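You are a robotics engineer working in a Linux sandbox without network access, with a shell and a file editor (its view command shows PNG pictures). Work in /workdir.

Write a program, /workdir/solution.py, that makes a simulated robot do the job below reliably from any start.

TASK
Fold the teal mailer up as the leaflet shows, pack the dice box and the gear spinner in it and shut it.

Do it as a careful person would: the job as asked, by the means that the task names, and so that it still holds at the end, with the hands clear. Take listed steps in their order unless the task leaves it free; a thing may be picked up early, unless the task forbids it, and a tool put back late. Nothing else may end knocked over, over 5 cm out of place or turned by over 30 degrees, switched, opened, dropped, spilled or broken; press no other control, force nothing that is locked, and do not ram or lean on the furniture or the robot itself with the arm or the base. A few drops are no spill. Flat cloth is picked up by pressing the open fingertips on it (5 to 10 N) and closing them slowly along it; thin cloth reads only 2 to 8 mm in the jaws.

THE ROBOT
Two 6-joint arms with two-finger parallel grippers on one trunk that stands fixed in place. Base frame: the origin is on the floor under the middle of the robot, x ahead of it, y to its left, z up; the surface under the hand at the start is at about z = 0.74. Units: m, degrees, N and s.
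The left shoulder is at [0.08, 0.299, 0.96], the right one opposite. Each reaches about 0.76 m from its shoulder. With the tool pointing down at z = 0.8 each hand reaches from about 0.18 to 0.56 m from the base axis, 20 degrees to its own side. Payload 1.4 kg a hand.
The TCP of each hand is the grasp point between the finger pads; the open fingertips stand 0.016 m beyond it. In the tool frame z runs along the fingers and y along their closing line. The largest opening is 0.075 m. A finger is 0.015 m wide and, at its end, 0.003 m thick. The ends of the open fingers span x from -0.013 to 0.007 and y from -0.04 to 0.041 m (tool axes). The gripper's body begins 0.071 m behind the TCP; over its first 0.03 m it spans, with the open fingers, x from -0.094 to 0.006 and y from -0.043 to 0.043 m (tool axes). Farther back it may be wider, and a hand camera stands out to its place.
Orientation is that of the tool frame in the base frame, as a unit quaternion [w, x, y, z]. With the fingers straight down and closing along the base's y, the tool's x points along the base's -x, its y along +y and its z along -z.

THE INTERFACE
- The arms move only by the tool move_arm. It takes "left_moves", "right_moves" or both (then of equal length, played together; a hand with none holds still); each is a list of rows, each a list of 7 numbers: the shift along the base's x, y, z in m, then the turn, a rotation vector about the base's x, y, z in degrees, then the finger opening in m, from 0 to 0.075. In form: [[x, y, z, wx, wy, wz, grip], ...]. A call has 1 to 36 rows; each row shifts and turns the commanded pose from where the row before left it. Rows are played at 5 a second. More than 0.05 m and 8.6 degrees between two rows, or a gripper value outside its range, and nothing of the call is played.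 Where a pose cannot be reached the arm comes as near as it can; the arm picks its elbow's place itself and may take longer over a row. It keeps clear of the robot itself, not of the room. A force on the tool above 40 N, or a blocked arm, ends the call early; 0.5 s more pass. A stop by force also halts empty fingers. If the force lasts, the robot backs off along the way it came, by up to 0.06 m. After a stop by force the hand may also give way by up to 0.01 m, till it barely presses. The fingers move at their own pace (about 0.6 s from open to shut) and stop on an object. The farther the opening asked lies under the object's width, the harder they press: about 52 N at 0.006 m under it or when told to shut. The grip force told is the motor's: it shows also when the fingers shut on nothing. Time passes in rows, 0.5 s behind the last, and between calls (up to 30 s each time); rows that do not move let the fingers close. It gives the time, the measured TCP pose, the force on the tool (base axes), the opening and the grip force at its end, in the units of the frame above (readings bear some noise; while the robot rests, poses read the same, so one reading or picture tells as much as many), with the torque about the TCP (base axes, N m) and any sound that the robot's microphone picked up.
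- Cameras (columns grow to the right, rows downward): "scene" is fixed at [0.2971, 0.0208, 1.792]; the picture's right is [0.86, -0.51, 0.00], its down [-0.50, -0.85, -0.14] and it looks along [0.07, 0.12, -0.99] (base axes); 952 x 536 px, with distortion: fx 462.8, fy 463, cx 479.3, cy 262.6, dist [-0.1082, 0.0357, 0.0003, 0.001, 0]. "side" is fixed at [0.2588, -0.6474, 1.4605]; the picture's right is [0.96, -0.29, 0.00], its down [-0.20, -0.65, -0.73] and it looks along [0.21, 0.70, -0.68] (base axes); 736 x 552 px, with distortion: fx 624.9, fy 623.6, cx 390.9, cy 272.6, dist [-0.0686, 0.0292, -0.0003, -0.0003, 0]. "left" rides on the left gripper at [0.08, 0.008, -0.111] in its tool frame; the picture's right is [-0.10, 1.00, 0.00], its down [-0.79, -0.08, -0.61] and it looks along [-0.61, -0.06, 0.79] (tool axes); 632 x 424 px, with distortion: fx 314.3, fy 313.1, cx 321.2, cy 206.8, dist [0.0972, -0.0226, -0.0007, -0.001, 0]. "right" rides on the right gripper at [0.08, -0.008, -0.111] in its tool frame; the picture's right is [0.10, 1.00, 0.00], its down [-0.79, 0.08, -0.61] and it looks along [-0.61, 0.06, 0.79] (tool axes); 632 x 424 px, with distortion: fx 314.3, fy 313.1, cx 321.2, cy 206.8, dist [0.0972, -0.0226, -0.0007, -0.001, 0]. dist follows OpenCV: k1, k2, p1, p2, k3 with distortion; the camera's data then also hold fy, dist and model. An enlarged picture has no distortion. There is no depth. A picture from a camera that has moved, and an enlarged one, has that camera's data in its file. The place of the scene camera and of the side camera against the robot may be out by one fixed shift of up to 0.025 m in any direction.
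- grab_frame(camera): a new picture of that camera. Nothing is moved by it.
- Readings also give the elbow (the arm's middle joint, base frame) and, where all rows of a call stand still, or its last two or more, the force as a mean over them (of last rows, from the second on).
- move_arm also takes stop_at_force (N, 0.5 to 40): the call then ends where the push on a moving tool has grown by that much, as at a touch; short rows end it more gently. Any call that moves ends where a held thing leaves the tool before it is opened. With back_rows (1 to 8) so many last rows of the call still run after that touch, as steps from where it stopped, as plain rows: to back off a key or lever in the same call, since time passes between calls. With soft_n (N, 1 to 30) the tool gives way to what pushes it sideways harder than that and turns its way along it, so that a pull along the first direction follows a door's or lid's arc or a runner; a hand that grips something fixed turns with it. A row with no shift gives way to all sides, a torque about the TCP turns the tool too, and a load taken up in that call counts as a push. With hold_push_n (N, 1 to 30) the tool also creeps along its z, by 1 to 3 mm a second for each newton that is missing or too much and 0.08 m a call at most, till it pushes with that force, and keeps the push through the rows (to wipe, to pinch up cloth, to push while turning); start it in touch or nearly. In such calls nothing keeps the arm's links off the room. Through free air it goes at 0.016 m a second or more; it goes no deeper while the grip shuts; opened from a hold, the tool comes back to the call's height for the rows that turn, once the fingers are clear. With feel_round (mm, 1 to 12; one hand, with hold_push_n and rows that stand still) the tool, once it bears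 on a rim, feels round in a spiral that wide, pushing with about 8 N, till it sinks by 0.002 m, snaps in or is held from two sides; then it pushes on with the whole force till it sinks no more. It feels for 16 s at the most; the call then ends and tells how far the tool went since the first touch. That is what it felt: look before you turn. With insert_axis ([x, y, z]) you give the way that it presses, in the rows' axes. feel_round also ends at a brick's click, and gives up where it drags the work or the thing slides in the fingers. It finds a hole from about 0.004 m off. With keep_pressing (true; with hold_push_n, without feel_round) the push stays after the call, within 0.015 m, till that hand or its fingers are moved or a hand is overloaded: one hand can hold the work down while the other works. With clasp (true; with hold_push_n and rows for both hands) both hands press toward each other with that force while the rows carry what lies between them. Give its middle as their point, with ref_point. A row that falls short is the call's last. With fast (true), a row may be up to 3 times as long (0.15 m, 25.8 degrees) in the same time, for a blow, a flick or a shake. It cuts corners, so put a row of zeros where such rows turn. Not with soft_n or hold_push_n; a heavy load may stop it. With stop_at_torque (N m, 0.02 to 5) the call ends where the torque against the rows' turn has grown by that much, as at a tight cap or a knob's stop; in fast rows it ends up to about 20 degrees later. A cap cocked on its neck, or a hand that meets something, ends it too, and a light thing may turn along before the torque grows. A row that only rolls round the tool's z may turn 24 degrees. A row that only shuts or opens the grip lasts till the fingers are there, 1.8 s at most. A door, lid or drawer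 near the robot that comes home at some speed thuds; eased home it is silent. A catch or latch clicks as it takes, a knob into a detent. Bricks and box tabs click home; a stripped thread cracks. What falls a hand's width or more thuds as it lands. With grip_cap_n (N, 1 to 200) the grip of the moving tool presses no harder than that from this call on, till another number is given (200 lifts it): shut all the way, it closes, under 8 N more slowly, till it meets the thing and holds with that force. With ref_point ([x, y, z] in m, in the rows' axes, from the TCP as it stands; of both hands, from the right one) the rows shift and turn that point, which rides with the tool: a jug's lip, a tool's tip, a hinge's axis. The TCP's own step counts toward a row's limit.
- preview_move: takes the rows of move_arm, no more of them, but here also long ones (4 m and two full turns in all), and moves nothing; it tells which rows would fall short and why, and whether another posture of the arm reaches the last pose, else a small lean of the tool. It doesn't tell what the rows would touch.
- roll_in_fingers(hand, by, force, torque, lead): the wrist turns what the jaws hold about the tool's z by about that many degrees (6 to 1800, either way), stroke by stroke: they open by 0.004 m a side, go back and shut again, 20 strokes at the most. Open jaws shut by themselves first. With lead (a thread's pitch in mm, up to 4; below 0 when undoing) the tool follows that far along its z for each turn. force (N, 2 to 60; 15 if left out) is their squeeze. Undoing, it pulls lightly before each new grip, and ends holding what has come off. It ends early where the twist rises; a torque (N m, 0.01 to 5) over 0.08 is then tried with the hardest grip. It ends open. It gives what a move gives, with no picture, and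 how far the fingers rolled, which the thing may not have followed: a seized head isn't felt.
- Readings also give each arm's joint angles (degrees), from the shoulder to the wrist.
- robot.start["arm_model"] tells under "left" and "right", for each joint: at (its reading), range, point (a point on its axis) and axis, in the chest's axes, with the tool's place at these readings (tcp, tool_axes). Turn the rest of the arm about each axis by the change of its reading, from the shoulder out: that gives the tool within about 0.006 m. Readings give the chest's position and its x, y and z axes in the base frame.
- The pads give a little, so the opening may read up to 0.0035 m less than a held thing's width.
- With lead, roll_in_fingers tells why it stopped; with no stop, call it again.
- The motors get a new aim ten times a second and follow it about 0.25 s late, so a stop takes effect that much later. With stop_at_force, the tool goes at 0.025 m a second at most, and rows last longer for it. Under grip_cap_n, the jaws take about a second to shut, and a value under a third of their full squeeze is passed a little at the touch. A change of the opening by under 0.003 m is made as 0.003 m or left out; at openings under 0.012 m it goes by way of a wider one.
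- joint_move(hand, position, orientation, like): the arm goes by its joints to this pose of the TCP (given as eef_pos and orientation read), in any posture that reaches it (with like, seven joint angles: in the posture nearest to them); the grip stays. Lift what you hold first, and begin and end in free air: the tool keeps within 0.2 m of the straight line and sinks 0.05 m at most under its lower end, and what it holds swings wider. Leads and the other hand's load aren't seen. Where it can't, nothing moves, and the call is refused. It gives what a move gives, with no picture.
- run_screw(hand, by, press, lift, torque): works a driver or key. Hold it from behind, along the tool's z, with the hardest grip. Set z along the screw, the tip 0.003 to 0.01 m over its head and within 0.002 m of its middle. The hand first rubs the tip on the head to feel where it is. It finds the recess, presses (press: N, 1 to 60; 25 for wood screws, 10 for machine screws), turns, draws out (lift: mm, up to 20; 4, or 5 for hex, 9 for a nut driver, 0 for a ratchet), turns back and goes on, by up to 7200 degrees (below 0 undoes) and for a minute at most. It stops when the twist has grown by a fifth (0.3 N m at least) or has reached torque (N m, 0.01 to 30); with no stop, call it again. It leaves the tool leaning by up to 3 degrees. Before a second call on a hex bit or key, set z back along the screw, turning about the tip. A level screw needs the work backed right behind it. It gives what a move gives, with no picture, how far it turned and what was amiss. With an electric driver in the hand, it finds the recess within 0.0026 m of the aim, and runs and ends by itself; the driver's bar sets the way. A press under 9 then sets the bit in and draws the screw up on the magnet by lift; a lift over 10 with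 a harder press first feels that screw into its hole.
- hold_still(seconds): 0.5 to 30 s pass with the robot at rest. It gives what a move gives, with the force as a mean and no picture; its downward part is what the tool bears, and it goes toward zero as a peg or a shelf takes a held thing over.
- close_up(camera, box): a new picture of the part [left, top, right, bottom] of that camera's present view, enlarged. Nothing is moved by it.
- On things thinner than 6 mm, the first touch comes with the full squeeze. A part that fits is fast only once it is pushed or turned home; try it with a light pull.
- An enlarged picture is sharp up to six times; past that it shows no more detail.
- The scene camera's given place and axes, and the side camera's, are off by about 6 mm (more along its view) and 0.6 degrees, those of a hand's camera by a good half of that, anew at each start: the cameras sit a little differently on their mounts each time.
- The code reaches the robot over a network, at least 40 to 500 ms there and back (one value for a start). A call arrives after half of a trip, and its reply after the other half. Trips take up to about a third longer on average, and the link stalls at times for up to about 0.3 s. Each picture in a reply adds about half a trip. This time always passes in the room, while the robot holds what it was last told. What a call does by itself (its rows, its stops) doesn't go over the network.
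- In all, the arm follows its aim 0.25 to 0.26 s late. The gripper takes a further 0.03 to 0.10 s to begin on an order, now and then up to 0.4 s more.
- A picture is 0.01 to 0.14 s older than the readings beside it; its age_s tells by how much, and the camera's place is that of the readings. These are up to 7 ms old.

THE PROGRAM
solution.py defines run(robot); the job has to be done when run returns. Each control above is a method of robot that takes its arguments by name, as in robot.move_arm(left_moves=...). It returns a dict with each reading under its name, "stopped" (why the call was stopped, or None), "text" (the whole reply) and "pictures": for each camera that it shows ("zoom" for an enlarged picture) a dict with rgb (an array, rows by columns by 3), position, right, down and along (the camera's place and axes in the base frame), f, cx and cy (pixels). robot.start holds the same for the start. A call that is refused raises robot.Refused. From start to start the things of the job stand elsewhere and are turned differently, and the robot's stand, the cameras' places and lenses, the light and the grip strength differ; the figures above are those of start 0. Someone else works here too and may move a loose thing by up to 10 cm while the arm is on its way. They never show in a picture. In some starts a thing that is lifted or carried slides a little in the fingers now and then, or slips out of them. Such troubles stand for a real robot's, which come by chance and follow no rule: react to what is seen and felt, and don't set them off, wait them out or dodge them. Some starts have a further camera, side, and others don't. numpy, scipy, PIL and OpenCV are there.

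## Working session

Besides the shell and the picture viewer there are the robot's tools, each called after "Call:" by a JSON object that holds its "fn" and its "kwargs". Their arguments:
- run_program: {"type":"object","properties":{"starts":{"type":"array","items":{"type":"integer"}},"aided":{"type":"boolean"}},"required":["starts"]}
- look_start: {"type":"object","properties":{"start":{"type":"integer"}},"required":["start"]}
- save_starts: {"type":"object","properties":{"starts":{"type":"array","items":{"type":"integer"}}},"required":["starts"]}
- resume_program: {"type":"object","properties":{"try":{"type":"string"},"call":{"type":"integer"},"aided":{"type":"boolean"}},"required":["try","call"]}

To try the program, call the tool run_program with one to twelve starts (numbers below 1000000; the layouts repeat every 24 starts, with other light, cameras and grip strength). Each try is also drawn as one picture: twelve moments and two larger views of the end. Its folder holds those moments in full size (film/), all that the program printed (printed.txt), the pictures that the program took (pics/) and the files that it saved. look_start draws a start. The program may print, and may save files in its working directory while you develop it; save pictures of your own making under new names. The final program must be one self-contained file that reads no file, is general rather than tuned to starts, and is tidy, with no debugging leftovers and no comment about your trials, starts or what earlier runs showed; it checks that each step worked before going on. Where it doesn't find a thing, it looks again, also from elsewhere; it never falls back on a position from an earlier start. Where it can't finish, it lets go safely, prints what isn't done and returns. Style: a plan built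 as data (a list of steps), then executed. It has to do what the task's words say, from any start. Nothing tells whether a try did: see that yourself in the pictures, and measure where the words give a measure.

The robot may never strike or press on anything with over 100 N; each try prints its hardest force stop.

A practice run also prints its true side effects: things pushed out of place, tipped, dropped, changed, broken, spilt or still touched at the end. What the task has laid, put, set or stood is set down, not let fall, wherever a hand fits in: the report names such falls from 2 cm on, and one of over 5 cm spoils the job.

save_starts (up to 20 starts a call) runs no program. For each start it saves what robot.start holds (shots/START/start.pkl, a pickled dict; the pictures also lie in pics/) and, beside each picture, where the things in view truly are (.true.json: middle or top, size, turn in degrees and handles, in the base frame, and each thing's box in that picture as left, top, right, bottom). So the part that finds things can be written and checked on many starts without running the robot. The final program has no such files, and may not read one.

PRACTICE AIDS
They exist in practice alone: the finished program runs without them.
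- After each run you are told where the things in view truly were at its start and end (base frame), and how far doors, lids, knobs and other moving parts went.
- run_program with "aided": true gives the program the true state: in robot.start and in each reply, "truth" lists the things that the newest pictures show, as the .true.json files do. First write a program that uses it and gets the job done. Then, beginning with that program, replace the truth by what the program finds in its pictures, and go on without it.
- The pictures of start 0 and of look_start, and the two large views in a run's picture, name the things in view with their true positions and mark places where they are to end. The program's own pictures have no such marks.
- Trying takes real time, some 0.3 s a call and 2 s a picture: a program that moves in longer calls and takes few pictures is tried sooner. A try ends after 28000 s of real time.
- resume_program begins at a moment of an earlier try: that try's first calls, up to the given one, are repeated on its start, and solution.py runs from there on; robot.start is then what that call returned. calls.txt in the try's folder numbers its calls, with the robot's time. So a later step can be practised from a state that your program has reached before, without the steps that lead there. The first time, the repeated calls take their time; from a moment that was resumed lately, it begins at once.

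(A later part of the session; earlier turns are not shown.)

```bash
cd /workdir && cat dev/plan.py
```

```text
# ---------------------------------------------------------------- the plan

def angles_within(**ranges):
    return lambda job, side: all(low <= job.angle(name, side) <= high for name, (low, high) in ranges.items())


def is_arranged(job, side):
    shift, angle = off_stage(job)
    return np.linalg.norm(shift) < 0.012 and abs(angle) < 4


def is_clear_of_edge(job, side):
    miss = gap(CLEAR_OF_EDGE, job.pose)
    return abs(miss[0]) < 0.009 and abs(miss[1]) < 0.02 and abs(np.degrees(miss[5])) < 4


def is_at_workplace(job, side):
    miss = gap(WORKPLACE, job.pose)
    return job.angle("lid") > 20 or -0.015 < miss[0] < 0.008 and abs(miss[1]) < 0.02 and abs(np.degrees(miss[5])) < 4


def is_wing_tipped(job, side):
    return job.angle("wing", side) > 7 or job.angle("back") >= 10


def is_side_tipped(job, side):
    """The wall's end is high enough for a finger to get under it."""
    return apply(job.panel(side, "inner"), [0.2096, 0, 0])[2] > 7.3 * MM


def is_front_upright(job, side):
    return job.angle("front") > 82 or job.angle("outer", side) > 83


def is_locked(job, side):
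    """The fingertip has borne on the wall's top, and each tab has been heard to click."""
    return HAND[side] in job.pressed and job.clicks >= len(job.pressed) and job.angle("outer", side) > 83


# A step: its act for one side, the check that it is done, the crease angles (each with its spread) that it may end in,
# the steps that prepare each try, how often it is tried, and whether the job has to stop without it.
Step = namedtuple("Step", "what act side done outcomes first tries vital", defaults=((), (), 3, True))
RIGHT, LEFT, LEADING = 1, -1, 0

TURN_BLANK = Step("turn the flat mailer toward the hands", arrange, LEADING, is_arranged, tries=16)
TIP_WING = Step("tip a wing up", tip_wing, LEADING, is_wing_tipped, [{"wing": (10, 7)}], [TURN_BLANK], 5)
MOVE_OUT = Step("slide the mailer clear of the table's edge", move_out, RIGHT, is_clear_of_edge)
TIP_FRONT = Step("tip the front wall up", tip_front, RIGHT, angles_within(front=(7, 95)), [{"front": (10, 6)}], [MOVE_OUT], 5)
DRAW_NEAR = {side: Step("draw the mailer to where both hands reach it", carry, side, is_at_workplace, tries=2) for side in HAND}
TIP_SIDE = {side: Step(f"tip the {HAND[side]} wall up", tip_side, side, is_side_tipped, [{"inner": (10, 6), "top": (0, 2), "outer": (0, 2)}], [DRAW_NEAR[-side]], 5) for side in HAND}
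FRONT_UP = {"front": (84, 10), "back": (72, 8), "left_front_ear": (-4, 5), "right_front_ear": (-4, 5)}
ROLLED_IN = {"outer": (90, 6), "top": (88, 1), "inner": (92, 1), "front_ear": (90, 1), "back_ear": (90, 1), "front": (88, 6), "back": (88, 6)}
SPRUNG_OPEN = {"outer": (52, 10), "top": (50, 3), "inner": (35, 20), "front_ear": (93, 5), "back_ear": (93, 5), "front": (84, 6), "back": (80, 6)}
RAISED = {"outer": (52, 10), "top": (8, 6), "inner": (20, 12), "front_ear": (95, 8), "back_ear": (93, 8), "front": (80, 8), "back": (66, 10)}
BUCKLED = {"outer": (8, 8), "top": (15, 15), "inner": (55, 25)}
RAISE_SIDE = {side: Step(f"fold the {HAND[side]} wall up", raise_side, side, angles_within(outer=(35, 100)), [RAISED, BUCKLED], [TIP_SIDE[side], DRAW_NEAR[-side]], 4) for side in HAND}
SHUT_FRONT = Step("push the front wall upright", shut_front, RIGHT, is_front_upright, [{"front": (85, 5), "front_ear": (95, 5)}], tries=1)
ROLL_SIDE = {side: Step(f"roll the {HAND[side]} wall in", finish_side, side, angles_within(outer=(83, 100)), [ROLLED_IN, SPRUNG_OPEN], [RAISE_SIDE[side], DRAW_NEAR[-side], SHUT_FRONT], 4) for side in HAND}
LOCK_SIDE = {side: Step(f"press the {HAND[side]} wall's tab into its slot", click_side, side, is_locked, [ROLLED_IN, SPRUNG_OPEN], [ROLL_SIDE[side]], 4, False) for side in HAND}
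MAKE_ROOM = Step("slide the gear spinner aside to make room", make_room, LEFT, leaves_room, first=[DRAW_NEAR[LEFT]], tries=2)
FOLD_TUCK = Step("fold the tuck flap", fold_tuck, LEFT, angles_within(tuck=(56, 100)), [{"tuck": (62, 10), "lid": (-15, 10)}], [DRAW_NEAR[LEFT]])
REOPEN_LID = Step("open the half shut lid again", reopen_lid, LEFT, angles_within(lid=(-60, 5)), [{"lid": (-5, 15), "tuck": (58, 8)}])
SHUT = {"lid": (91, 6), "tuck": (88, 1), "left_wing": (100, 1), "right_wing": (100, 1)}

PLAN = [
    Step("find the flat mailer", survey, RIGHT, lambda job, side: job.surveyed),
    Step("set the gear spinner aside", park, LEFT, is_parked, tries=5),
    Step("set the dice box aside", park, RIGHT, is_parked, tries=5),
    Step("fold the back wall up", raise_back, LEADING, angles_within(back=(60, 95)),
         [{"back": (72, 12), "lid": (0, 10), "wing": (5, 10), "tuck": (0, 4)}], [TURN_BLANK, TIP_WING]),
    Step("fold the front wall up", raise_front, RIGHT, angles_within(front=(60, 95)), [FRONT_UP], [TIP_FRONT], 5),
    Step("crease the front wall till it stands square", raise_front, RIGHT, angles_within(front=(83, 95)), [FRONT_UP], tries=2, vital=False),
    *(Step(f"fold the {HAND[side]} ears in", fold_ears, side, angles_within(front_ear=(80, 120), back_ear=(80, 120)),
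           [{"front_ear": (92, 12), "back_ear": (92, 12), "front": (80, 8), "back": (72, 8)}], [DRAW_NEAR[LEFT]]) for side in (LEFT, RIGHT)),
    *(step[side] for side in (RIGHT, LEFT) for step in (RAISE_SIDE, ROLL_SIDE, LOCK_SIDE)),
    Step("pack the gear spinner", pack, LEFT, is_packed, first=[DRAW_NEAR[LEFT]], tries=5),
    Step("pack the dice box", pack, RIGHT, is_packed, first=[MAKE_ROOM, DRAW_NEAR[LEFT]], tries=5),
    *(Step(f"slide the {ITEM[side].name} clear of the lid's flaps", settle, side, is_settled, vital=False) for side in (LEFT, RIGHT)),
    *(Step(f"fold the {HAND[side]} wing", fold_wing, side, angles_within(wing=(84, 125)), [{"wing": (98, 12), "lid": (-5, 8)}], [DRAW_NEAR[LEFT]]) for side in (RIGHT, LEFT)),
    FOLD_TUCK,
    Step("shut the lid", close_lid, LEFT, angles_within(lid=(75, 125)), [SHUT, {"lid": (45, 12), "tuck": (62, 8)}], [REOPEN_LID, FOLD_TUCK, DRAW_NEAR[LEFT]], 4),
    Step("press the lid home", press_lid, LEFT, lambda job, side: "lid" in job.pressed and job.angle("lid") > 80, [SHUT]),
]


def let_go(job, side):
    """Set down what a hand carries, or open it and draw it back from wherever it is."""
    arm = job.arms[HAND[side]]
    T = arm.pose
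    if side in job.held and arm.width / MM > ITEM[side].width - 8:
        high = frame(T[:3, :3], [T[0, 3], T[1, 3], TABLE + 0.1])
        set_aside(job, side, [Way(high), Way(frame(None, (0, -0.15 * side, 0)) @ high)])
    elif T[2, 3] < TABLE + 0.25 and np.linalg.norm(T[:2, 3] - job.pose[:2, 3]) < 0.35 or T[2, 3] < TABLE + 0.1:
        job.move({arm.side: [Way(T, rows=2), Way(T, min(arm.width + 0.025, 0.075), rows=4)]})
        job.move({arm.side: [Way(frame(None, 0.04 * ([0, 0, 1] - T[:3, 2])) @ T)]}, 0.1)


def attempt(job, act, side):
    """Do an act; where it cannot go on, both hands let go."""
    try:
        act(job, side)
    except (Trouble, job.robot.Refused) as trouble:
        job.note(f"== TROUBLE {trouble}")
        print(f"  broken off: {trouble}")
        for hand in (-side, side):
            with contextlib.suppress(Trouble, job.robot.Refused):
                let_go(job, hand)
        job.held.clear()


def carry_out(job, step):
    """Try a step, each time after its preparations, until it is seen to be done."""
    side = step.side or job.lead
    for earlier in range(step.tries):
        if step.done(job, side):
            return True
        for preparation in step.first:
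            carry_out(job, preparation)
        job.note(f"== {step.what}")
        print(f"{job.time:.0f} s: {step.what}")
        job.retrying = earlier > 0
        attempt(job, step.act, side)
        if job.surveyed:
            job.see(side, step.outcomes)
    return step.done(job, side)


def run(robot):
    job, undone = Job(robot), list(PLAN)
    try:
        for step in PLAN:
            if carry_out(job, step):
                undone.remove(step)
            elif step.vital:
                break
    except (Trouble, robot.Refused) as trouble:
        print(f"Stopped: {trouble}")
    with contextlib.suppress(Trouble, robot.Refused):
        job.travel(LOOKOUT)
    print("Not done: " + "; ".join(step.what for step in undone) if undone else "The mailer is folded, packed and shut.")
```

```bash
cd /workdir && sed -n 185,275p dev/steps.py; sed -n 204,210p runs/100_start109/calls.txt | cut -c1-600
```

```text
    job.do({side: [stay(40, rows=3), at((150, 190, 1.3), WING_GRIP[1], on=folded("lid", back=80)), at((220, 20, 130), tool(-20, 0, -50)), REST]})
    job.note("done")


class Push:
    """A fingertip that turns a flap about its crease, pushing square to it with as much force as it takes."""

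    def __init__(self, job, side, name, spot, rotation, point, **angles):
        self.job, self.side, self.point, self.force = job, side, point, 2.0
        self.rotation = rotation if callable(rotation) else lambda angle: rotation
        flat = job.panel(side, name, **{**angles, name.replace(" ", "_"): 0})
        hinge, axis = crease_line(full(name))
        self.axis, self.normal = flat[:3, :3] @ axis, flat[:3, 2]
        spot = np.multiply([*spot, 0], MM)
        hinge = hinge + axis * (axis @ (spot - hinge))
        self.hinge, self.lever = apply(flat, hinge) / MM, flat[:3, :3] @ (spot - hinge) / MM

    def way(self, angle, force=0):
        place = self.hinge + turn(self.axis * angle) @ self.lever
        return at(place, self.rotation(angle), self.point, force=force * turn(self.axis * (angle - 12)) @ self.normal)

    def felt(self):
        """The flap's angle, from where the fingertip is."""
        arm = self.job.where(self.side, self.point) - self.hinge
        return (np.degrees(np.arctan2(np.cross(self.lever, arm) @ self.axis, self.lever @ arm)) + 90) % 360 - 90

    def to(self, end, most=9, step=18):
        angle = self.felt()
        for _ in range(int((end - angle) / step) + 5):
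            goal = min(angle + step, end)
            self.job.do({self.side: [self.way((angle + goal) / 2, self.force), self.way(goal, self.force)]}, 0.08)
            before, angle = angle, self.felt()
            self.job.trace(self, goal, angle)
            if angle > end - 3 or (self.force >= most and angle < before + 2):
                break
            self.force = float(np.clip(self.force + 0.15 * (goal - angle), 1, most))
        return angle

    def ease(self, end):
        """The ways that let the flap spring back slowly."""
        start = self.felt()
        return [self.way(start + t * (end - start), self.force * max(0, 1 - 1.3 * t)) for t in np.linspace(0.2, 1, 5)]


def raise_front(job, side):
    """Push the front wall over as far as it goes, so that it springs back to about square."""
    scoop, pad, now = tool(22, 42), (-1, 13, 16), job.angle("front")
    push = Push(job, side, "front", (26, -99), lambda angle: tool(22, np.interp(angle, [70, 130], [42, 52])), pad)
    job.do({side: [at((26, -128, 25 if now < 35 else 95), scoop, pad, 26)]})
    press_base(job, -side, 14, 24, 0, force=(0, -3.5, -15.5))
    if now < 35:
        slip_under(job, side, (26, -121), (26, -102), scoop, pad)
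    else:
        job.do({side: [push.way(now - 12)]}, 0.08)
    push.to(144, 7)
    job.call("hold_still", seconds=10)
    job.note("over")
    job.do({side: push.ease(72) + [at((30, -92, 75), scoop, pad), at((30, -120, 110), tool(0, 20), pad), REST]}, 0.12)
    let_go_base(job, -side)
    job.note("done")


def fold_ear(job, side, end):
    """Push the ear at the back (end 1) or front (end -1) round, low down; it springs back to about square."""
    if end > 0:
        lean = turning([15, 90, 160], [tool(-100, -46), tool(-105, -46), tool(-135, -46)])
    else:
        lean = turning([15, 75, 160], [turn([22, 0, 0]) @ tool(0, 0, -44), tool(10, 0, -44), tool(32, 0, -44)])
    first = lean(0)
    push = Push(job, side, "back ear" if end > 0 else "front ear", (118, 65.5 * end), lean, TIP)
    behind = push.hinge + push.lever - (17 if end > 0 else 28) * push.normal * [1, 1, 0]
    job.do({side: [at(behind + [35, 0, 70], first, grip=0), at(behind + [35, 0, 10], first), at(behind, first)]})
    job.note("behind")
    push.to(164, 4, 24)
    job.call("hold_still", seconds=2)
    job.note("round")
    job.do({side: push.ease(60) + [at((135, 25 * end, 25), lean(75)), at((175, 10 * end, 90), lean(75))]}, 0.12)
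    job.note("eased")


def front_grip(angle, height=46, **more):
    """The fingers astride the front wall, the hand leaning to its own side."""
    return at((30, -51.5 - height, 1.35), turn([90, 0, 0]) @ tool(0, 0, -40), on=folded("front", front=angle), **more)


WORKPLACE = stage(1, 0.417, 0, 0)


def carry(job, side):
    """Slide the mailer to where both hands reach all of it, by its front wall."""
    now = job.angle("front")
204 327.3 s move_arm
205 328.6 s move_arm
206 330.4 s move_arm
207 331.7 s move_arm
208 333.9 s move_arm
209 335.4 s move_arm
210 337.5 s move_arm
```

Call:
{"fn": "run_program", "kwargs": {"starts": [117,118,119,124,140,125]}}

```text
start 117: the program ran to its end; ended at 1135 s after 598 calls; force stops 0; side effects: none; picture: runs/101_start117/film.png
truly, at the start (base frame, m): teal mailer middle [0.399, 0.108, 0.741], turned -150.0 degrees; dice box middle [0.374, -0.306, 0.749], turned 127.0 degrees; teal mailer inside top [0.401, 0.105, 0.743], turned -150.0 degrees; gear spinner middle [0.504, 0.314, 0.748], turned 175.0 degrees; teal mailer right lid wing middle [0.4, -0.08, 0.741], turned to 0.0 degrees (shut 90.0, open 0.0); teal mailer left front ear middle [0.447, 0.23, 0.741], turned to -0.0 degrees (shut 90.0, open 0.0)
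truly, at the end (base frame, m): teal mailer middle [0.413, 0.009, 0.741], turned -86.0 degrees; dice box middle [0.42, -0.017, 0.752], turned -176.0 degrees; teal mailer inside top [0.417, 0.009, 0.743], turned -86.0 degrees; gear spinner middle [0.419, 0.033, 0.751], turned 154.0 degrees; teal mailer right wall top middle [0.418, -0.071, 0.802], turned to 94.7 degrees (shut 90.0, open 0.0); teal mailer left wall top middle [0.407, 0.089, 0.802], turned to 93.4 degrees (shut 90.0, open 0.0); teal mailer right front ear middle [0.389, -0.073, 0.771], turned to 89.4 degrees (shut 90.0, open 0.0); teal mailer right outer wall middle [0.418, -0.074, 0.772], turned to 89.6 degrees (shut 90.0, open 0.0); teal mailer right lid wing middle [0.419, -0.059, 0.778], turned to 100.0 degrees (shut 90.0, open 0.0); teal mailer right inner wall middle [0.418, -0.067, 0.772], turned to 84.6 degrees (shut 90.0, open 0.0); teal mailer left front ear middle [0.378, 0.087, 0.771], turned to 89.5 degrees (shut 90.0, open 0.0); teal mailer left outer wall middle [0.407, 0.092, 0.772], turned to 89.6 degrees (shut 90.0, open 0.0); teal mailer right back ear middle [0.446, -0.069, 0.77], turned to 89.5 degrees (shut 90.0, open 0.0); teal mailer left inner wall middle [0.407, 0.085, 0.772], turned to 85.9 degrees (shut 90.0, open 0.0); teal mailer left lid wing middle [0.409, 0.077, 0.778], turned to 99.9 degrees (shut 90.0, open 0.0); teal mailer left back ear middle [0.435, 0.091, 0.77], turned to 89.5 degrees (shut 90.0, open 0.0)
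truly, parts that move: teal mailer right lid wing turns from 90 (shut) to 0 (open) degrees: 0 at the start, -0.6 to 172 on the way, 100 at the end; teal mailer left front ear turns from 90 (shut) to 0 (open) degrees: -0 at the start, -17.2 to 171.1 on the way, 89.5 at the end; teal mailer front wall turns from 90 (shut) to 0 (open) degrees: 0 at the start, 0 to 142.5 on the way, 89.3 at the end; teal mailer right front ear turns from 90 (shut) to 0 (open) degrees: -0 at the start, -17.2 to 160.3 on the way, 89.4 at the end; teal mailer left outer wall turns from 90 (shut) to 0 (open) degrees: -0 at the start, -0.1 to 90.4 on the way, 89.6 at the end; teal mailer left wall top turns from 90 (shut) to 0 (open) degrees: -0 at the start, -0 to 98.3 on the way, 93.4 at the end; teal mailer right outer wall turns from 90 (shut) to 0 (open) degrees: -0 at the start, -0.1 to 102.3 on the way, 89.6 at the end; teal mailer right wall top turns from 90 (shut) to 0 (open) degrees: -0 at the start, -0.5 to 97.3 on the way, 94.7 at the end
0 s: find the flat mailer
90 s: set the gear spinner aside
109 s: set the dice box aside
131 s: turn the flat mailer toward the hands
144 s: turn the flat mailer toward the hands
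156 s: turn the flat mailer toward the hands
168 s: tip a wing up
188 s: fold the back wall up
244 s: slide the mailer clear of the table's edge
260 s: tip the front wall up
281 s: fold the front wall up
333 s: draw the mailer to where both hands reach it
355 s: fold the left ears in
406 s: fold the right ears in
470 s: tip the right wall up
497 s: fold the right wall up
541 s: push the front wall upright
583 s: roll the right wall in
628 s: press the right wall's tab into its slot
657 s: tip the left wall up
684 s: tip the left wall up
707 s: fold the left wall up
748 s: roll the left wall in
799 s: press the left wall's tab into its slot
825 s: pack the gear spinner
856 s: slide the gear spinner aside to make room
877 s: pack the dice box
903 s: slide the gear spinner clear of the lid's flaps
925 s: draw the mailer to where both hands reach it
939 s: fold the right wing
981 s: fold the left wing
1028 s: fold the tuck flap
1061 s: shut the lid
1100 s: press the lid home
The mailer is folded, packed and shut.

start 118: the program ran to its end; ended at 1377 s after 576 calls; force stops 0; side effects: none; picture: runs/101_start118/film.png
truly, at the start (base frame, m): teal mailer middle [0.38, 0.037, 0.741], turned -85.0 degrees; dice box middle [0.351, -0.26, 0.749], turned 95.0 degrees; teal mailer inside top [0.384, 0.037, 0.743], turned -85.0 degrees; gear spinner middle [0.537, 0.261, 0.748], turned 26.0 degrees; teal mailer right front ear middle [0.309, -0.072, 0.741], turned to -0.0 degrees (shut 90.0, open 0.0); teal mailer front wall middle [0.299, 0.03, 0.741], turned to 0.0 degrees (shut 90.0, open 0.0); teal mailer right outer wall middle [0.391, -0.076, 0.741], turned to -0.0 degrees (shut 90.0, open 0.0); teal mailer right wall top middle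 [0.394, -0.11, 0.741], turned to -0.0 degrees (shut 90.0, open 0.0); teal mailer right inner wall middle [0.397, -0.143, 0.741], turned to -0.0 degrees (shut 90.0, open 0.0); teal mailer left front ear middle [0.291, 0.132, 0.741], turned to -0.0 degrees (shut 90.0, open 0.0); teal mailer right back ear middle [0.47, -0.058, 0.741], turned to 0.0 degrees (shut 90.0, open 0.0); teal mailer back wall middle [0.462, 0.045, 0.741], turned to -0.0 degrees (shut 90.0, open 0.0); teal mailer left outer wall middle [0.37, 0.151, 0.741], turned to -0.0 degrees (shut 90.0, open 0.0); teal mailer left wall top middle [0.367, 0.184, 0.741], turned to -0.0 degrees (shut 90.0, open 0.0); teal mailer left back ear middle [0.451, 0.146, 0.741], turned to 0.0 degrees (shut 90.0, open 0.0); teal mailer right lid wing middle [0.551, -0.042, 0.741], turned to 0.0 degrees (shut 90.0, open 0.0)
truly, at the end (base frame, m): teal mailer middle [0.416, -0.016, 0.741], turned -88.0 degrees; dice box middle [0.424, -0.042, 0.752], turned 0.0 degrees; teal mailer inside top [0.42, -0.016, 0.743], turned -88.0 degrees; gear spinner middle [0.423, 0.008, 0.751], turned -7.0 degrees; teal mailer right wall top middle [0.42, -0.096, 0.802], turned to 94.7 degrees (shut 90.0, open 0.0); teal mailer left wall top middle [0.413, 0.064, 0.802], turned to 93.2 degrees (shut 90.0, open 0.0); teal mailer right front ear middle [0.39, -0.098, 0.771], turned to 89.5 degrees (shut 90.0, open 0.0); teal mailer right outer wall middle [0.42, -0.1, 0.772], turned to 89.6 degrees (shut 90.0, open 0.0); teal mailer right lid wing middle [0.421, -0.084, 0.778], turned to 101.2 degrees (shut 90.0, open 0.0); teal mailer right inner wall middle [0.42, -0.093, 0.772], turned to 84.6 degrees (shut 90.0, open 0.0);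 teal mailer left front ear middle [0.384, 0.063, 0.771], turned to 89.5 degrees (shut 90.0, open 0.0); teal mailer left outer wall middle [0.413, 0.067, 0.772], turned to 89.6 degrees (shut 90.0, open 0.0); teal mailer right back ear middle [0.448, -0.095, 0.77], turned to 89.5 degrees (shut 90.0, open 0.0); teal mailer left inner wall middle [0.413, 0.06, 0.772], turned to 86.1 degrees (shut 90.0, open 0.0); teal mailer left lid wing middle [0.415, 0.051, 0.778], turned to 100.9 degrees (shut 90.0, open 0.0); teal mailer left back ear middle [0.441, 0.065, 0.77], turned to 89.5 degrees (shut 90.0, open 0.0)
truly, parts that move: teal mailer right front ear turns from 90 (shut) to 0 (open) degrees: -0 at the start, -18.3 to 167.4 on the way, 89.5 at the end; teal mailer front wall turns from 90 (shut) to 0 (open) degrees: 0 at the start, 0 to 142.9 on the way, 89.3 at the end; teal mailer right outer wall turns from 90 (shut) to 0 (open) degrees: -0 at the start, -0.1 to 101.4 on the way, 89.6 at the end; teal mailer right wall top turns from 90 (shut) to 0 (open) degrees: -0 at the start, -0 to 97.7 on the way, 94.7 at the end; teal mailer right inner wall turns from 90 (shut) to 0 (open) degrees: -0 at the start, -0.2 to 109.8 on the way, 84.6 at the end; teal mailer left front ear turns from 90 (shut) to 0 (open) degrees: -0 at the start, -18.3 to 165.1 on the way, 89.5 at the end; teal mailer right back ear turns from 90 (shut) to 0 (open) degrees: 0 at the start, -1.1 to 160 on the way, 89.5 at the end; teal mailer back wall turns from 90 (shut) to 0 (open) degrees: -0 at the start, -0 to 137.3 on the way, 91.2 at the end
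0 s: find the flat mailer
118 s: set the gear spinner aside
146 s: set the dice box aside
174 s: turn the flat mailer toward the hands
191 s: tip a wing up
217 s: fold the back wall up
284 s: slide the mailer clear of the table's edge
303 s: tip the front wall up
327 s: fold the front wall up
386 s: draw the mailer to where both hands reach it
408 s: fold the left ears in
471 s: fold the right ears in
544 s: tip the right wall up
572 s: tip the right wall up
597 s: fold the right wall up
646 s: push the front wall upright
692 s: roll the right wall in
740 s: press the right wall's tab into its slot
773 s: tip the left wall up
809 s: fold the left wall up
862 s: roll the left wall in
932 s: press the left wall's tab into its slot
964 s: pack the gear spinner
1027 s: slide the gear spinner aside to make room
1059 s: pack the dice box
1100 s: slide the gear spinner clear of the lid's flaps
1131 s: fold the right wing
1186 s: fold the left wing
1238 s: fold the tuck flap
1283 s: shut the lid
1330 s: press the lid home
The mailer is folded, packed and shut.

start 119: the program ran to its end; ended at 1744 s after 841 calls; force stops 1, the hardest at 40 N; side effects: none; picture: runs/101_start119/film.png
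truly, at the start (base frame, m): teal mailer middle [0.541, 0.095, 0.741], turned 103.0 degrees; dice box middle [0.408, -0.22, 0.749], turned -172.0 degrees; teal mailer inside top [0.537, 0.094, 0.743], turned 103.0 degrees; gear spinner middle [0.481, 0.411, 0.748], turned -167.0 degrees; teal mailer tuck flap middle [0.308, 0.041, 0.741], turned to -0.0 degrees (shut 90.0, open 0.0); teal mailer left lid wing middle [0.404, -0.034, 0.741], turned to 0.0 degrees (shut 90.0, open 0.0); teal mailer lid middle [0.383, 0.058, 0.741], turned to -0.0 degrees (shut 90.0, open 0.0); teal mailer left back ear middle [0.486, -0.023, 0.741], turned to 0.0 degrees (shut 90.0, open 0.0); teal mailer right lid wing middle [0.361, 0.15, 0.741], turned to 0.0 degrees (shut 90.0, open 0.0); teal mailer back wall middle [0.461, 0.076, 0.741], turned to -0.0 degrees (shut 90.0, open 0.0); teal mailer right back ear middle [0.439, 0.176, 0.741], turned to 0.0 degrees (shut 90.0, open 0.0); teal mailer left outer wall middle [0.567, -0.016, 0.741], turned to -0.0 degrees (shut 90.0, open 0.0); teal mailer left wall top middle [0.575, -0.049, 0.741], turned to -0.0 degrees (shut 90.0, open 0.0); teal mailer left inner wall middle [0.582, -0.081, 0.741], turned to -0.0 degrees (shut 90.0, open 0.0); teal mailer right outer wall middle [0.515, 0.206, 0.741], turned to -0.0 degrees (shut 90.0, open 0.0); teal mailer right wall top middle [0.507, 0.239, 0.741], turned to -0.0 degrees (shut 90.0, open 0.0)
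truly, at the end (base frame, m): teal mailer middle [0.452, -0.001, 0.742], turned -87.0 degrees; dice box middle [0.457, -0.029, 0.752], turned 179.0 degrees; teal mailer inside top [0.456, -0.001, 0.743], turned -87.0 degrees; gear spinner middle [0.467, 0.027, 0.751], turned 155.0 degrees; teal mailer right lid wing middle [0.452, -0.069, 0.816], turned to 99.8 degrees (shut 90.0, open 0.0); teal mailer left lid wing middle [0.446, 0.071, 0.816], turned to 88.9 degrees (shut 90.0, open 0.0); teal mailer right wall top middle [0.456, -0.081, 0.802], turned to 94.8 degrees (shut 90.0, open 0.0); teal mailer tuck flap middle [0.398, -0.003, 0.855], turned to 57.0 degrees (shut 90.0, open 0.0); teal mailer left wall top middle [0.448, 0.079, 0.802], turned to 92.8 degrees (shut 90.0, open 0.0); teal mailer right front ear middle [0.427, -0.082, 0.77], turned to 89.5 degrees (shut 90.0, open 0.0); teal mailer right outer wall middle [0.456, -0.084, 0.772], turned to 89.6 degrees (shut 90.0, open 0.0); teal mailer left front ear middle [0.42, 0.078, 0.77], turned to 89.5 degrees (shut 90.0, open 0.0); teal mailer right inner wall middle [0.455, -0.077, 0.772], turned to 84.5 degrees (shut 90.0, open 0.0); teal mailer left outer wall middle [0.448, 0.083, 0.772], turned to 89.6 degrees (shut 90.0, open 0.0); teal mailer left inner wall middle [0.448, 0.076, 0.773], turned to 86.6 degrees (shut 90.0, open 0.0); teal mailer lid middle [0.463, 0.0, 0.833], turned to 50.7 degrees (shut 90.0, open 0.0)
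truly, parts that move: teal mailer tuck flap turns from 90 (shut) to 0 (open) degrees: -0 at the start, -0 to 111.5 on the way, 57 at the end; teal mailer left lid wing turns from 90 (shut) to 0 (open) degrees: 0 at the start, -1.5 to 172 on the way, 88.9 at the end; teal mailer lid turns from 90 (shut) to 0 (open) degrees: -0 at the start, -44.3 to 87.4 on the way, 50.7 at the end; teal mailer left back ear turns from 90 (shut) to 0 (open) degrees: 0 at the start, -1 to 172 on the way, 89.5 at the end; teal mailer right lid wing turns from 90 (shut) to 0 (open) degrees: 0 at the start, -3.6 to 172 on the way, 99.8 at the end; teal mailer back wall turns from 90 (shut) to 0 (open) degrees: -0 at the start, -0 to 138.1 on the way, 89.6 at the end; teal mailer right back ear turns from 90 (shut) to 0 (open) degrees: 0 at the start, -4.9 to 165.2 on the way, 89.5 at the end; teal mailer left outer wall turns from 90 (shut) to 0 (open) degrees: -0 at the start, -0.1 to 90.5 on the way, 89.6 at the end
0 s: find the flat mailer
90 s: set the gear spinner aside
111 s: set the dice box aside
133 s: turn the flat mailer toward the hands
148 s: turn the flat mailer toward the hands
162 s: turn the flat mailer toward the hands
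176 s: turn the flat mailer toward the hands
190 s: turn the flat mailer toward the hands
204 s: turn the flat mailer toward the hands
219 s: turn the flat mailer toward the hands
233 s: turn the flat mailer toward the hands
248 s: turn the flat mailer toward the hands
260 s: tip a wing up
282 s: fold the back wall up
342 s: slide the mailer clear of the table's edge
358 s: tip the front wall up
381 s: fold the front wall up
430 s: draw the mailer to where both hands reach it
450 s: fold the left ears in
504 s: fold the right ears in
564 s: tip the right wall up
590 s: fold the right wall up
630 s: push the front wall upright
667 s: roll the right wall in
716 s: press the right wall's tab into its slot
742 s: draw the mailer to where both hands reach it
764 s: tip the left wall up
780 s: tip the left wall up
801 s: fold the left wall up
845 s: roll the left wall in
899 s: press the left wall's tab into its slot
929 s: pack the gear spinner
966 s: slide the gear spinner aside to make room
990 s: pack the dice box
1020 s: slide the gear spinner clear of the lid's flaps
1050 s: fold the right wing
1097 s: fold the left wing
1144 s: fold the tuck flap
1182 s: draw the mailer to where both hands reach it
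1201 s: shut the lid
1239 s: open the half shut lid again
1294 s: draw the mailer to where both hands reach it
1319 s: fold the tuck flap
1353 s: draw the mailer to where both hands reach it
1374 s: fold the tuck flap
1408 s: shut the lid
  broken off: stopped in row 1 (left hand): the force on the tool passed its limit at 40 N (the readings are from after the stop); the commanded pose is now the measured one
1446 s: open the half shut lid again
1486 s: draw the mailer to where both hands reach it
1513 s: fold the tuck flap
1548 s: shut the lid
1586 s: open the half shut lid again
1630 s: draw the mailer to where both hands reach it
1655 s: fold the tuck flap
1689 s: shut the lid
Not done: shut the lid; press the lid home

start 124: the program ran to its end; ended at 1273 s after 596 calls; force stops 0; side effects: none; picture: runs/101_start124/film.png
truly, at the start (base frame, m): teal mailer middle [0.479, -0.07, 0.741], turned -35.0 degrees; dice box middle [0.435, -0.306, 0.749], turned -131.0 degrees; teal mailer inside top [0.481, -0.067, 0.743], turned -35.0 degrees; gear spinner middle [0.339, 0.243, 0.748], turned 61.0 degrees; teal mailer left inner wall middle [0.331, 0.035, 0.741], turned to -0.0 degrees (shut 90.0, open 0.0); teal mailer left wall top middle [0.358, 0.016, 0.741], turned to -0.0 degrees (shut 90.0, open 0.0); teal mailer left outer wall middle [0.386, -0.004, 0.741], turned to -0.0 degrees (shut 90.0, open 0.0); teal mailer left back ear middle [0.442, 0.055, 0.741], turned to 0.0 degrees (shut 90.0, open 0.0); teal mailer left lid wing middle [0.496, 0.117, 0.741], turned to 0.0 degrees (shut 90.0, open 0.0); teal mailer left front ear middle [0.349, -0.076, 0.741], turned to -0.0 degrees (shut 90.0, open 0.0); teal mailer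 back wall middle [0.526, -0.003, 0.741], turned to -0.0 degrees (shut 90.0, open 0.0); teal mailer lid middle [0.573, 0.063, 0.741], turned to -0.0 degrees (shut 90.0, open 0.0); teal mailer front wall middle [0.432, -0.136, 0.741], turned to 0.0 degrees (shut 90.0, open 0.0); teal mailer tuck flap middle [0.617, 0.125, 0.741], turned to -0.0 degrees (shut 90.0, open 0.0); teal mailer right back ear middle [0.609, -0.063, 0.741], turned to 0.0 degrees (shut 90.0, open 0.0); teal mailer right lid wing middle [0.65, 0.008, 0.741], turned to 0.0 degrees (shut 90.0, open 0.0)
truly, at the end (base frame, m): teal mailer middle [0.411, 0.005, 0.741], turned -90.0 degrees; dice box middle [0.417, -0.017, 0.752], turned 180.0 degrees; teal mailer inside top [0.415, 0.005, 0.743], turned -90.0 degrees; gear spinner middle [0.42, 0.032, 0.751], turned 47.0 degrees; teal mailer left wall top middle [0.412, 0.086, 0.802], turned to 93.3 degrees (shut 90.0, open 0.0); teal mailer right wall top middle [0.41, -0.075, 0.802], turned to 94.8 degrees (shut 90.0, open 0.0); teal mailer left front ear middle [0.382, 0.086, 0.771], turned to 89.5 degrees (shut 90.0, open 0.0); teal mailer right front ear middle [0.381, -0.075, 0.771], turned to 89.5 degrees (shut 90.0, open 0.0); teal mailer left outer wall middle [0.412, 0.089, 0.772], turned to 89.6 degrees (shut 90.0, open 0.0); teal mailer right outer wall middle [0.41, -0.078, 0.772], turned to 89.6 degrees (shut 90.0, open 0.0); teal mailer left inner wall middle [0.412, 0.082, 0.772], turned to 86.0 degrees (shut 90.0, open 0.0); teal mailer left lid wing middle [0.413, 0.073, 0.778], turned to 101.1 degrees (shut 90.0, open 0.0); teal mailer right inner wall middle [0.41, -0.071, 0.772], turned to 84.5 degrees (shut 90.0, open 0.0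); teal mailer right lid wing middle [0.412, -0.063, 0.778], turned to 100.7 degrees (shut 90.0, open 0.0); teal mailer right back ear middle [0.439, -0.075, 0.77], turned to 89.5 degrees (shut 90.0, open 0.0); teal mailer left back ear middle [0.44, 0.085, 0.77], turned to 89.5 degrees (shut 90.0, open 0.0)
truly, parts that move: teal mailer left inner wall turns from 90 (shut) to 0 (open) degrees: -0 at the start, -0.1 to 109.9 on the way, 86 at the end; teal mailer left wall top turns from 90 (shut) to 0 (open) degrees: -0 at the start, -0 to 98.3 on the way, 93.3 at the end; teal mailer left outer wall turns from 90 (shut) to 0 (open) degrees: -0 at the start, -0.1 to 90.4 on the way, 89.6 at the end; teal mailer left back ear turns from 90 (shut) to 0 (open) degrees: 0 at the start, -2.6 to 162.3 on the way, 89.5 at the end; teal mailer left lid wing turns from 90 (shut) to 0 (open) degrees: 0 at the start, -0.3 to 172 on the way, 101.1 at the end; teal mailer left front ear turns from 90 (shut) to 0 (open) degrees: -0 at the start, -20.9 to 165.7 on the way, 89.5 at the end; teal mailer back wall turns from 90 (shut) to 0 (open) degrees: -0 at the start, -0.1 to 136.5 on the way, 91.2 at the end; teal mailer lid turns from 90 (shut) to 0 (open) degrees: -0 at the start, -40.8 to 91.5 on the way, 91.5 at the end
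0 s: find the flat mailer
112 s: set the gear spinner aside
138 s: set the dice box aside
165 s: turn the flat mailer toward the hands
182 s: turn the flat mailer toward the hands
198 s: turn the flat mailer toward the hands
212 s: tip a wing up
235 s: fold the back wall up
299 s: slide the mailer clear of the table's edge
316 s: tip the front wall up
339 s: fold the front wall up
394 s: draw the mailer to where both hands reach it
414 s: fold the left ears in
474 s: fold the right ears in
542 s: tip the right wall up
570 s: fold the right wall up
619 s: push the front wall upright
664 s: roll the right wall in
711 s: press the right wall's tab into its slot
736 s: tip the left wall up
766 s: fold the left wall up
813 s: roll the left wall in
870 s: press the left wall's tab into its slot
899 s: pack the gear spinner
938 s: slide the gear spinner aside to make room
967 s: pack the dice box
1003 s: slide the gear spinner clear of the lid's flaps
1030 s: draw the mailer to where both hands reach it
1048 s: fold the right wing
1098 s: fold the left wing
1148 s: fold the tuck flap
1188 s: shut the lid
1230 s: press the lid home
The mailer is folded, packed and shut.

start 140: the program ran to its end; ended at 1137 s after 589 calls; force stops 0; side effects: none; picture: runs/101_start140/film.png
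truly, at the start (base frame, m): teal mailer middle [0.337, -0.017, 0.741], turned -85.0 degrees; dice box middle [0.276, -0.355, 0.749], turned 45.0 degrees; teal mailer inside top [0.341, -0.016, 0.743], turned -85.0 degrees; gear spinner middle [0.428, 0.367, 0.748], turned 6.0 degrees; teal mailer right outer wall middle [0.346, -0.13, 0.741], turned to -0.0 degrees (shut 90.0, open 0.0); teal mailer right front ear middle [0.265, -0.125, 0.741], turned to -0.0 degrees (shut 90.0, open 0.0); teal mailer right wall top middle [0.349, -0.164, 0.741], turned to -0.0 degrees (shut 90.0, open 0.0); teal mailer right inner wall middle [0.351, -0.197, 0.741], turned to -0.0 degrees (shut 90.0, open 0.0); teal mailer front wall middle [0.255, -0.023, 0.741], turned to 0.0 degrees (shut 90.0, open 0.0); teal mailer right back ear middle [0.425, -0.112, 0.741], turned to 0.0 degrees (shut 90.0, open 0.0); teal mailer left wall top middle [0.325, 0.131, 0.741], turned to -0.0 degrees (shut 90.0, open 0.0); teal mailer left outer wall middle [0.328, 0.097, 0.741], turned to -0.0 degrees (shut 90.0, open 0.0); teal mailer left inner wall middle [0.322, 0.164, 0.741], turned to -0.0 degrees (shut 90.0, open 0.0); teal mailer left front ear middle [0.248, 0.079, 0.741], turned to -0.0 degrees (shut 90.0, open 0.0); teal mailer back wall middle [0.419, -0.01, 0.741], turned to -0.0 degrees (shut 90.0, open 0.0); teal mailer left back ear middle [0.409, 0.092, 0.741], turned to 0.0 degrees (shut 90.0, open 0.0)
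truly, at the end (base frame, m): teal mailer middle [0.419, -0.002, 0.741], turned -88.0 degrees; dice box middle [0.426, -0.024, 0.752], turned 2.0 degrees; teal mailer inside top [0.423, -0.002, 0.743], turned -88.0 degrees; gear spinner middle [0.429, 0.027, 0.751], turned -26.0 degrees; teal mailer left wall top middle [0.417, 0.078, 0.802], turned to 93.5 degrees (shut 90.0, open 0.0); teal mailer right wall top middle [0.421, -0.082, 0.802], turned to 94.8 degrees (shut 90.0, open 0.0); teal mailer left front ear middle [0.387, 0.077, 0.771], turned to 89.4 degrees (shut 90.0, open 0.0); teal mailer left outer wall middle [0.416, 0.082, 0.772], turned to 89.6 degrees (shut 90.0, open 0.0); teal mailer left lid wing middle [0.418, 0.066, 0.778], turned to 100.5 degrees (shut 90.0, open 0.0); teal mailer left inner wall middle [0.417, 0.074, 0.772], turned to 85.8 degrees (shut 90.0, open 0.0); teal mailer left back ear middle [0.445, 0.079, 0.77], turned to 89.5 degrees (shut 90.0, open 0.0); teal mailer right front ear middle [0.392, -0.083, 0.771], turned to 89.5 degrees (shut 90.0, open 0.0); teal mailer right outer wall middle [0.421, -0.085, 0.772], turned to 89.6 degrees (shut 90.0, open 0.0); teal mailer right inner wall middle [0.421, -0.078, 0.772], turned to 84.5 degrees (shut 90.0, open 0.0); teal mailer right lid wing middle [0.422, -0.07, 0.778], turned to 99.7 degrees (shut 90.0, open 0.0); teal mailer right back ear middle [0.449, -0.081, 0.77], turned to 89.5 degrees (shut 90.0, open 0.0)
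truly, parts that move: teal mailer right outer wall turns from 90 (shut) to 0 (open) degrees: -0 at the start, -0.1 to 102.9 on the way, 89.6 at the end; teal mailer right front ear turns from 90 (shut) to 0 (open) degrees: -0 at the start, -17.3 to 164.6 on the way, 89.5 at the end; teal mailer right wall top turns from 90 (shut) to 0 (open) degrees: -0 at the start, -0 to 97.6 on the way, 94.8 at the end; teal mailer right inner wall turns from 90 (shut) to 0 (open) degrees: -0 at the start, -0.1 to 103.6 on the way, 84.5 at the end; teal mailer front wall turns from 90 (shut) to 0 (open) degrees: 0 at the start, 0 to 142.6 on the way, 89.3 at the end; teal mailer right back ear turns from 90 (shut) to 0 (open) degrees: 0 at the start, -1.2 to 165.5 on the way, 89.5 at the end; teal mailer left wall top turns from 90 (shut) to 0 (open) degrees: -0 at the start, -0 to 98.4 on the way, 93.5 at the end; teal mailer left outer wall turns from 90 (shut) to 0 (open) degrees: -0 at the start, -0.1 to 90.4 on the way, 89.6 at the end
0 s: find the flat mailer
94 s: set the gear spinner aside
115 s: set the dice box aside
136 s: turn the flat mailer toward the hands
149 s: turn the flat mailer toward the hands
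163 s: tip a wing up
184 s: fold the back wall up
241 s: slide the mailer clear of the table's edge
257 s: tip the front wall up
277 s: fold the front wall up
327 s: draw the mailer to where both hands reach it
346 s: fold the left ears in
399 s: fold the right ears in
462 s: tip the right wall up
486 s: tip the right wall up
506 s: fold the right wall up
548 s: push the front wall upright
588 s: roll the right wall in
633 s: press the right wall's tab into its slot
659 s: tip the left wall up
691 s: fold the left wall up
735 s: roll the left wall in
787 s: press the left wall's tab into its slot
812 s: pack the gear spinner
847 s: slide the gear spinner aside to make room
872 s: pack the dice box
910 s: slide the gear spinner clear of the lid's flaps
934 s: fold the right wing
981 s: fold the left wing
1027 s: fold the tuck flap
1063 s: shut the lid
1101 s: press the lid home
The mailer is folded, packed and shut.

start 125: the program ran to its end; ended at 1129 s after 614 calls; force stops 0; side effects: none; picture: runs/101_start125/film.png
truly, at the start (base frame, m): teal mailer middle [0.438, 0.014, 0.741], turned -119.0 degrees; dice box middle [0.403, -0.302, 0.749], turned -179.0 degrees; teal mailer inside top [0.442, 0.012, 0.743], turned -119.0 degrees; gear spinner middle [0.409, 0.218, 0.748], turned -177.0 degrees; teal mailer front wall middle [0.366, 0.053, 0.741], turned to 0.0 degrees (shut 90.0, open 0.0); teal mailer left front ear middle [0.417, 0.142, 0.741], turned to -0.0 degrees (shut 90.0, open 0.0); teal mailer right front ear middle [0.318, -0.037, 0.741], turned to -0.0 degrees (shut 90.0, open 0.0); teal mailer left outer wall middle [0.493, 0.114, 0.741], turned to -0.0 degrees (shut 90.0, open 0.0); teal mailer left wall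 top middle [0.509, 0.143, 0.741], turned to -0.0 degrees (shut 90.0, open 0.0); teal mailer left inner wall middle [0.525, 0.172, 0.741], turned to -0.0 degrees (shut 90.0, open 0.0); teal mailer right outer wall middle [0.383, -0.086, 0.741], turned to -0.0 degrees (shut 90.0, open 0.0); teal mailer right wall top middle [0.367, -0.116, 0.741], turned to -0.0 degrees (shut 90.0, open 0.0); teal mailer back wall middle [0.51, -0.026, 0.741], turned to -0.0 degrees (shut 90.0, open 0.0); teal mailer left back ear middle [0.558, 0.065, 0.741], turned to 0.0 degrees (shut 90.0, open 0.0); teal mailer right inner wall middle [0.351, -0.145, 0.741], turned to -0.0 degrees (shut 90.0, open 0.0); teal mailer right back ear middle [0.459, -0.115, 0.741], turned to 0.0 degrees (shut 90.0, open 0.0)
truly, at the end (base frame, m): teal mailer middle [0.425, 0.014, 0.741], turned -88.0 degrees; dice box middle [0.431, -0.015, 0.752], turned -178.0 degrees; teal mailer inside top [0.429, 0.014, 0.743], turned -88.0 degrees; gear spinner middle [0.428, 0.037, 0.751], turned 173.0 degrees; teal mailer left wall top middle [0.421, 0.094, 0.802], turned to 93.3 degrees (shut 90.0, open 0.0); teal mailer right wall top middle [0.428, -0.066, 0.802], turned to 94.8 degrees (shut 90.0, open 0.0); teal mailer left front ear middle [0.392, 0.093, 0.771], turned to 89.5 degrees (shut 90.0, open 0.0); teal mailer left outer wall middle [0.421, 0.097, 0.772], turned to 89.6 degrees (shut 90.0, open 0.0); teal mailer left lid wing middle [0.423, 0.082, 0.778], turned to 99.6 degrees (shut 90.0, open 0.0); teal mailer left inner wall middle [0.422, 0.09, 0.772], turned to 86.0 degrees (shut 90.0, open 0.0); teal mailer right front ear middle [0.399, -0.067, 0.771], turned to 89.5 degrees (shut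 90.0, open 0.0); teal mailer right outer wall middle [0.428, -0.07, 0.772], turned to 89.6 degrees (shut 90.0, open 0.0); teal mailer left back ear middle [0.45, 0.095, 0.77], turned to 89.5 degrees (shut 90.0, open 0.0); teal mailer right inner wall middle [0.428, -0.062, 0.772], turned to 84.5 degrees (shut 90.0, open 0.0); teal mailer right lid wing middle [0.429, -0.054, 0.778], turned to 99.9 degrees (shut 90.0, open 0.0); teal mailer right back ear middle [0.456, -0.065, 0.77], turned to 89.5 degrees (shut 90.0, open 0.0)
truly, parts that move: teal mailer front wall turns from 90 (shut) to 0 (open) degrees: 0 at the start, 0 to 143.4 on the way, 89.2 at the end; teal mailer left front ear turns from 90 (shut) to 0 (open) degrees: -0 at the start, -19.5 to 166.9 on the way, 89.5 at the end; teal mailer right front ear turns from 90 (shut) to 0 (open) degrees: -0 at the start, -19.5 to 169.2 on the way, 89.5 at the end; teal mailer left outer wall turns from 90 (shut) to 0 (open) degrees: -0 at the start, -0.1 to 90.4 on the way, 89.6 at the end; teal mailer left wall top turns from 90 (shut) to 0 (open) degrees: -0 at the start, -0.8 to 98.3 on the way, 93.3 at the end; teal mailer left inner wall turns from 90 (shut) to 0 (open) degrees: -0 at the start, -0 to 108.8 on the way, 86 at the end; teal mailer right outer wall turns from 90 (shut) to 0 (open) degrees: -0 at the start, -0.1 to 101.7 on the way, 89.6 at the end; teal mailer right wall top turns from 90 (shut) to 0 (open) degrees: -0 at the start, -0.5 to 97.5 on the way, 94.8 at the end
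0 s: find the flat mailer
75 s: set the gear spinner aside
93 s: set the dice box aside
127 s: turn the flat mailer toward the hands
139 s: turn the flat mailer toward the hands
150 s: tip a wing up
170 s: fold the back wall up
225 s: slide the mailer clear of the table's edge
240 s: tip the front wall up
259 s: fold the front wall up
304 s: draw the mailer to where both hands reach it
321 s: fold the left ears in
370 s: fold the right ears in
432 s: tip the right wall up
456 s: tip the right wall up
475 s: fold the right wall up
513 s: push the front wall upright
551 s: roll the right wall in
591 s: press the right wall's tab into its slot
618 s: draw the mailer to where both hands reach it
645 s: tip the left wall up
665 s: tip the left wall up
687 s: fold the left wall up
729 s: roll the left wall in
779 s: press the left wall's tab into its slot
806 s: pack the gear spinner
840 s: slide the gear spinner aside to make room
862 s: pack the dice box
888 s: slide the gear spinner clear of the lid's flaps
910 s: slide the dice box clear of the lid's flaps
932 s: fold the right wing
974 s: fold the left wing
1020 s: fold the tuck flap
1057 s: shut the lid
1092 s: press the lid home
The mailer is folded, packed and shut.
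```

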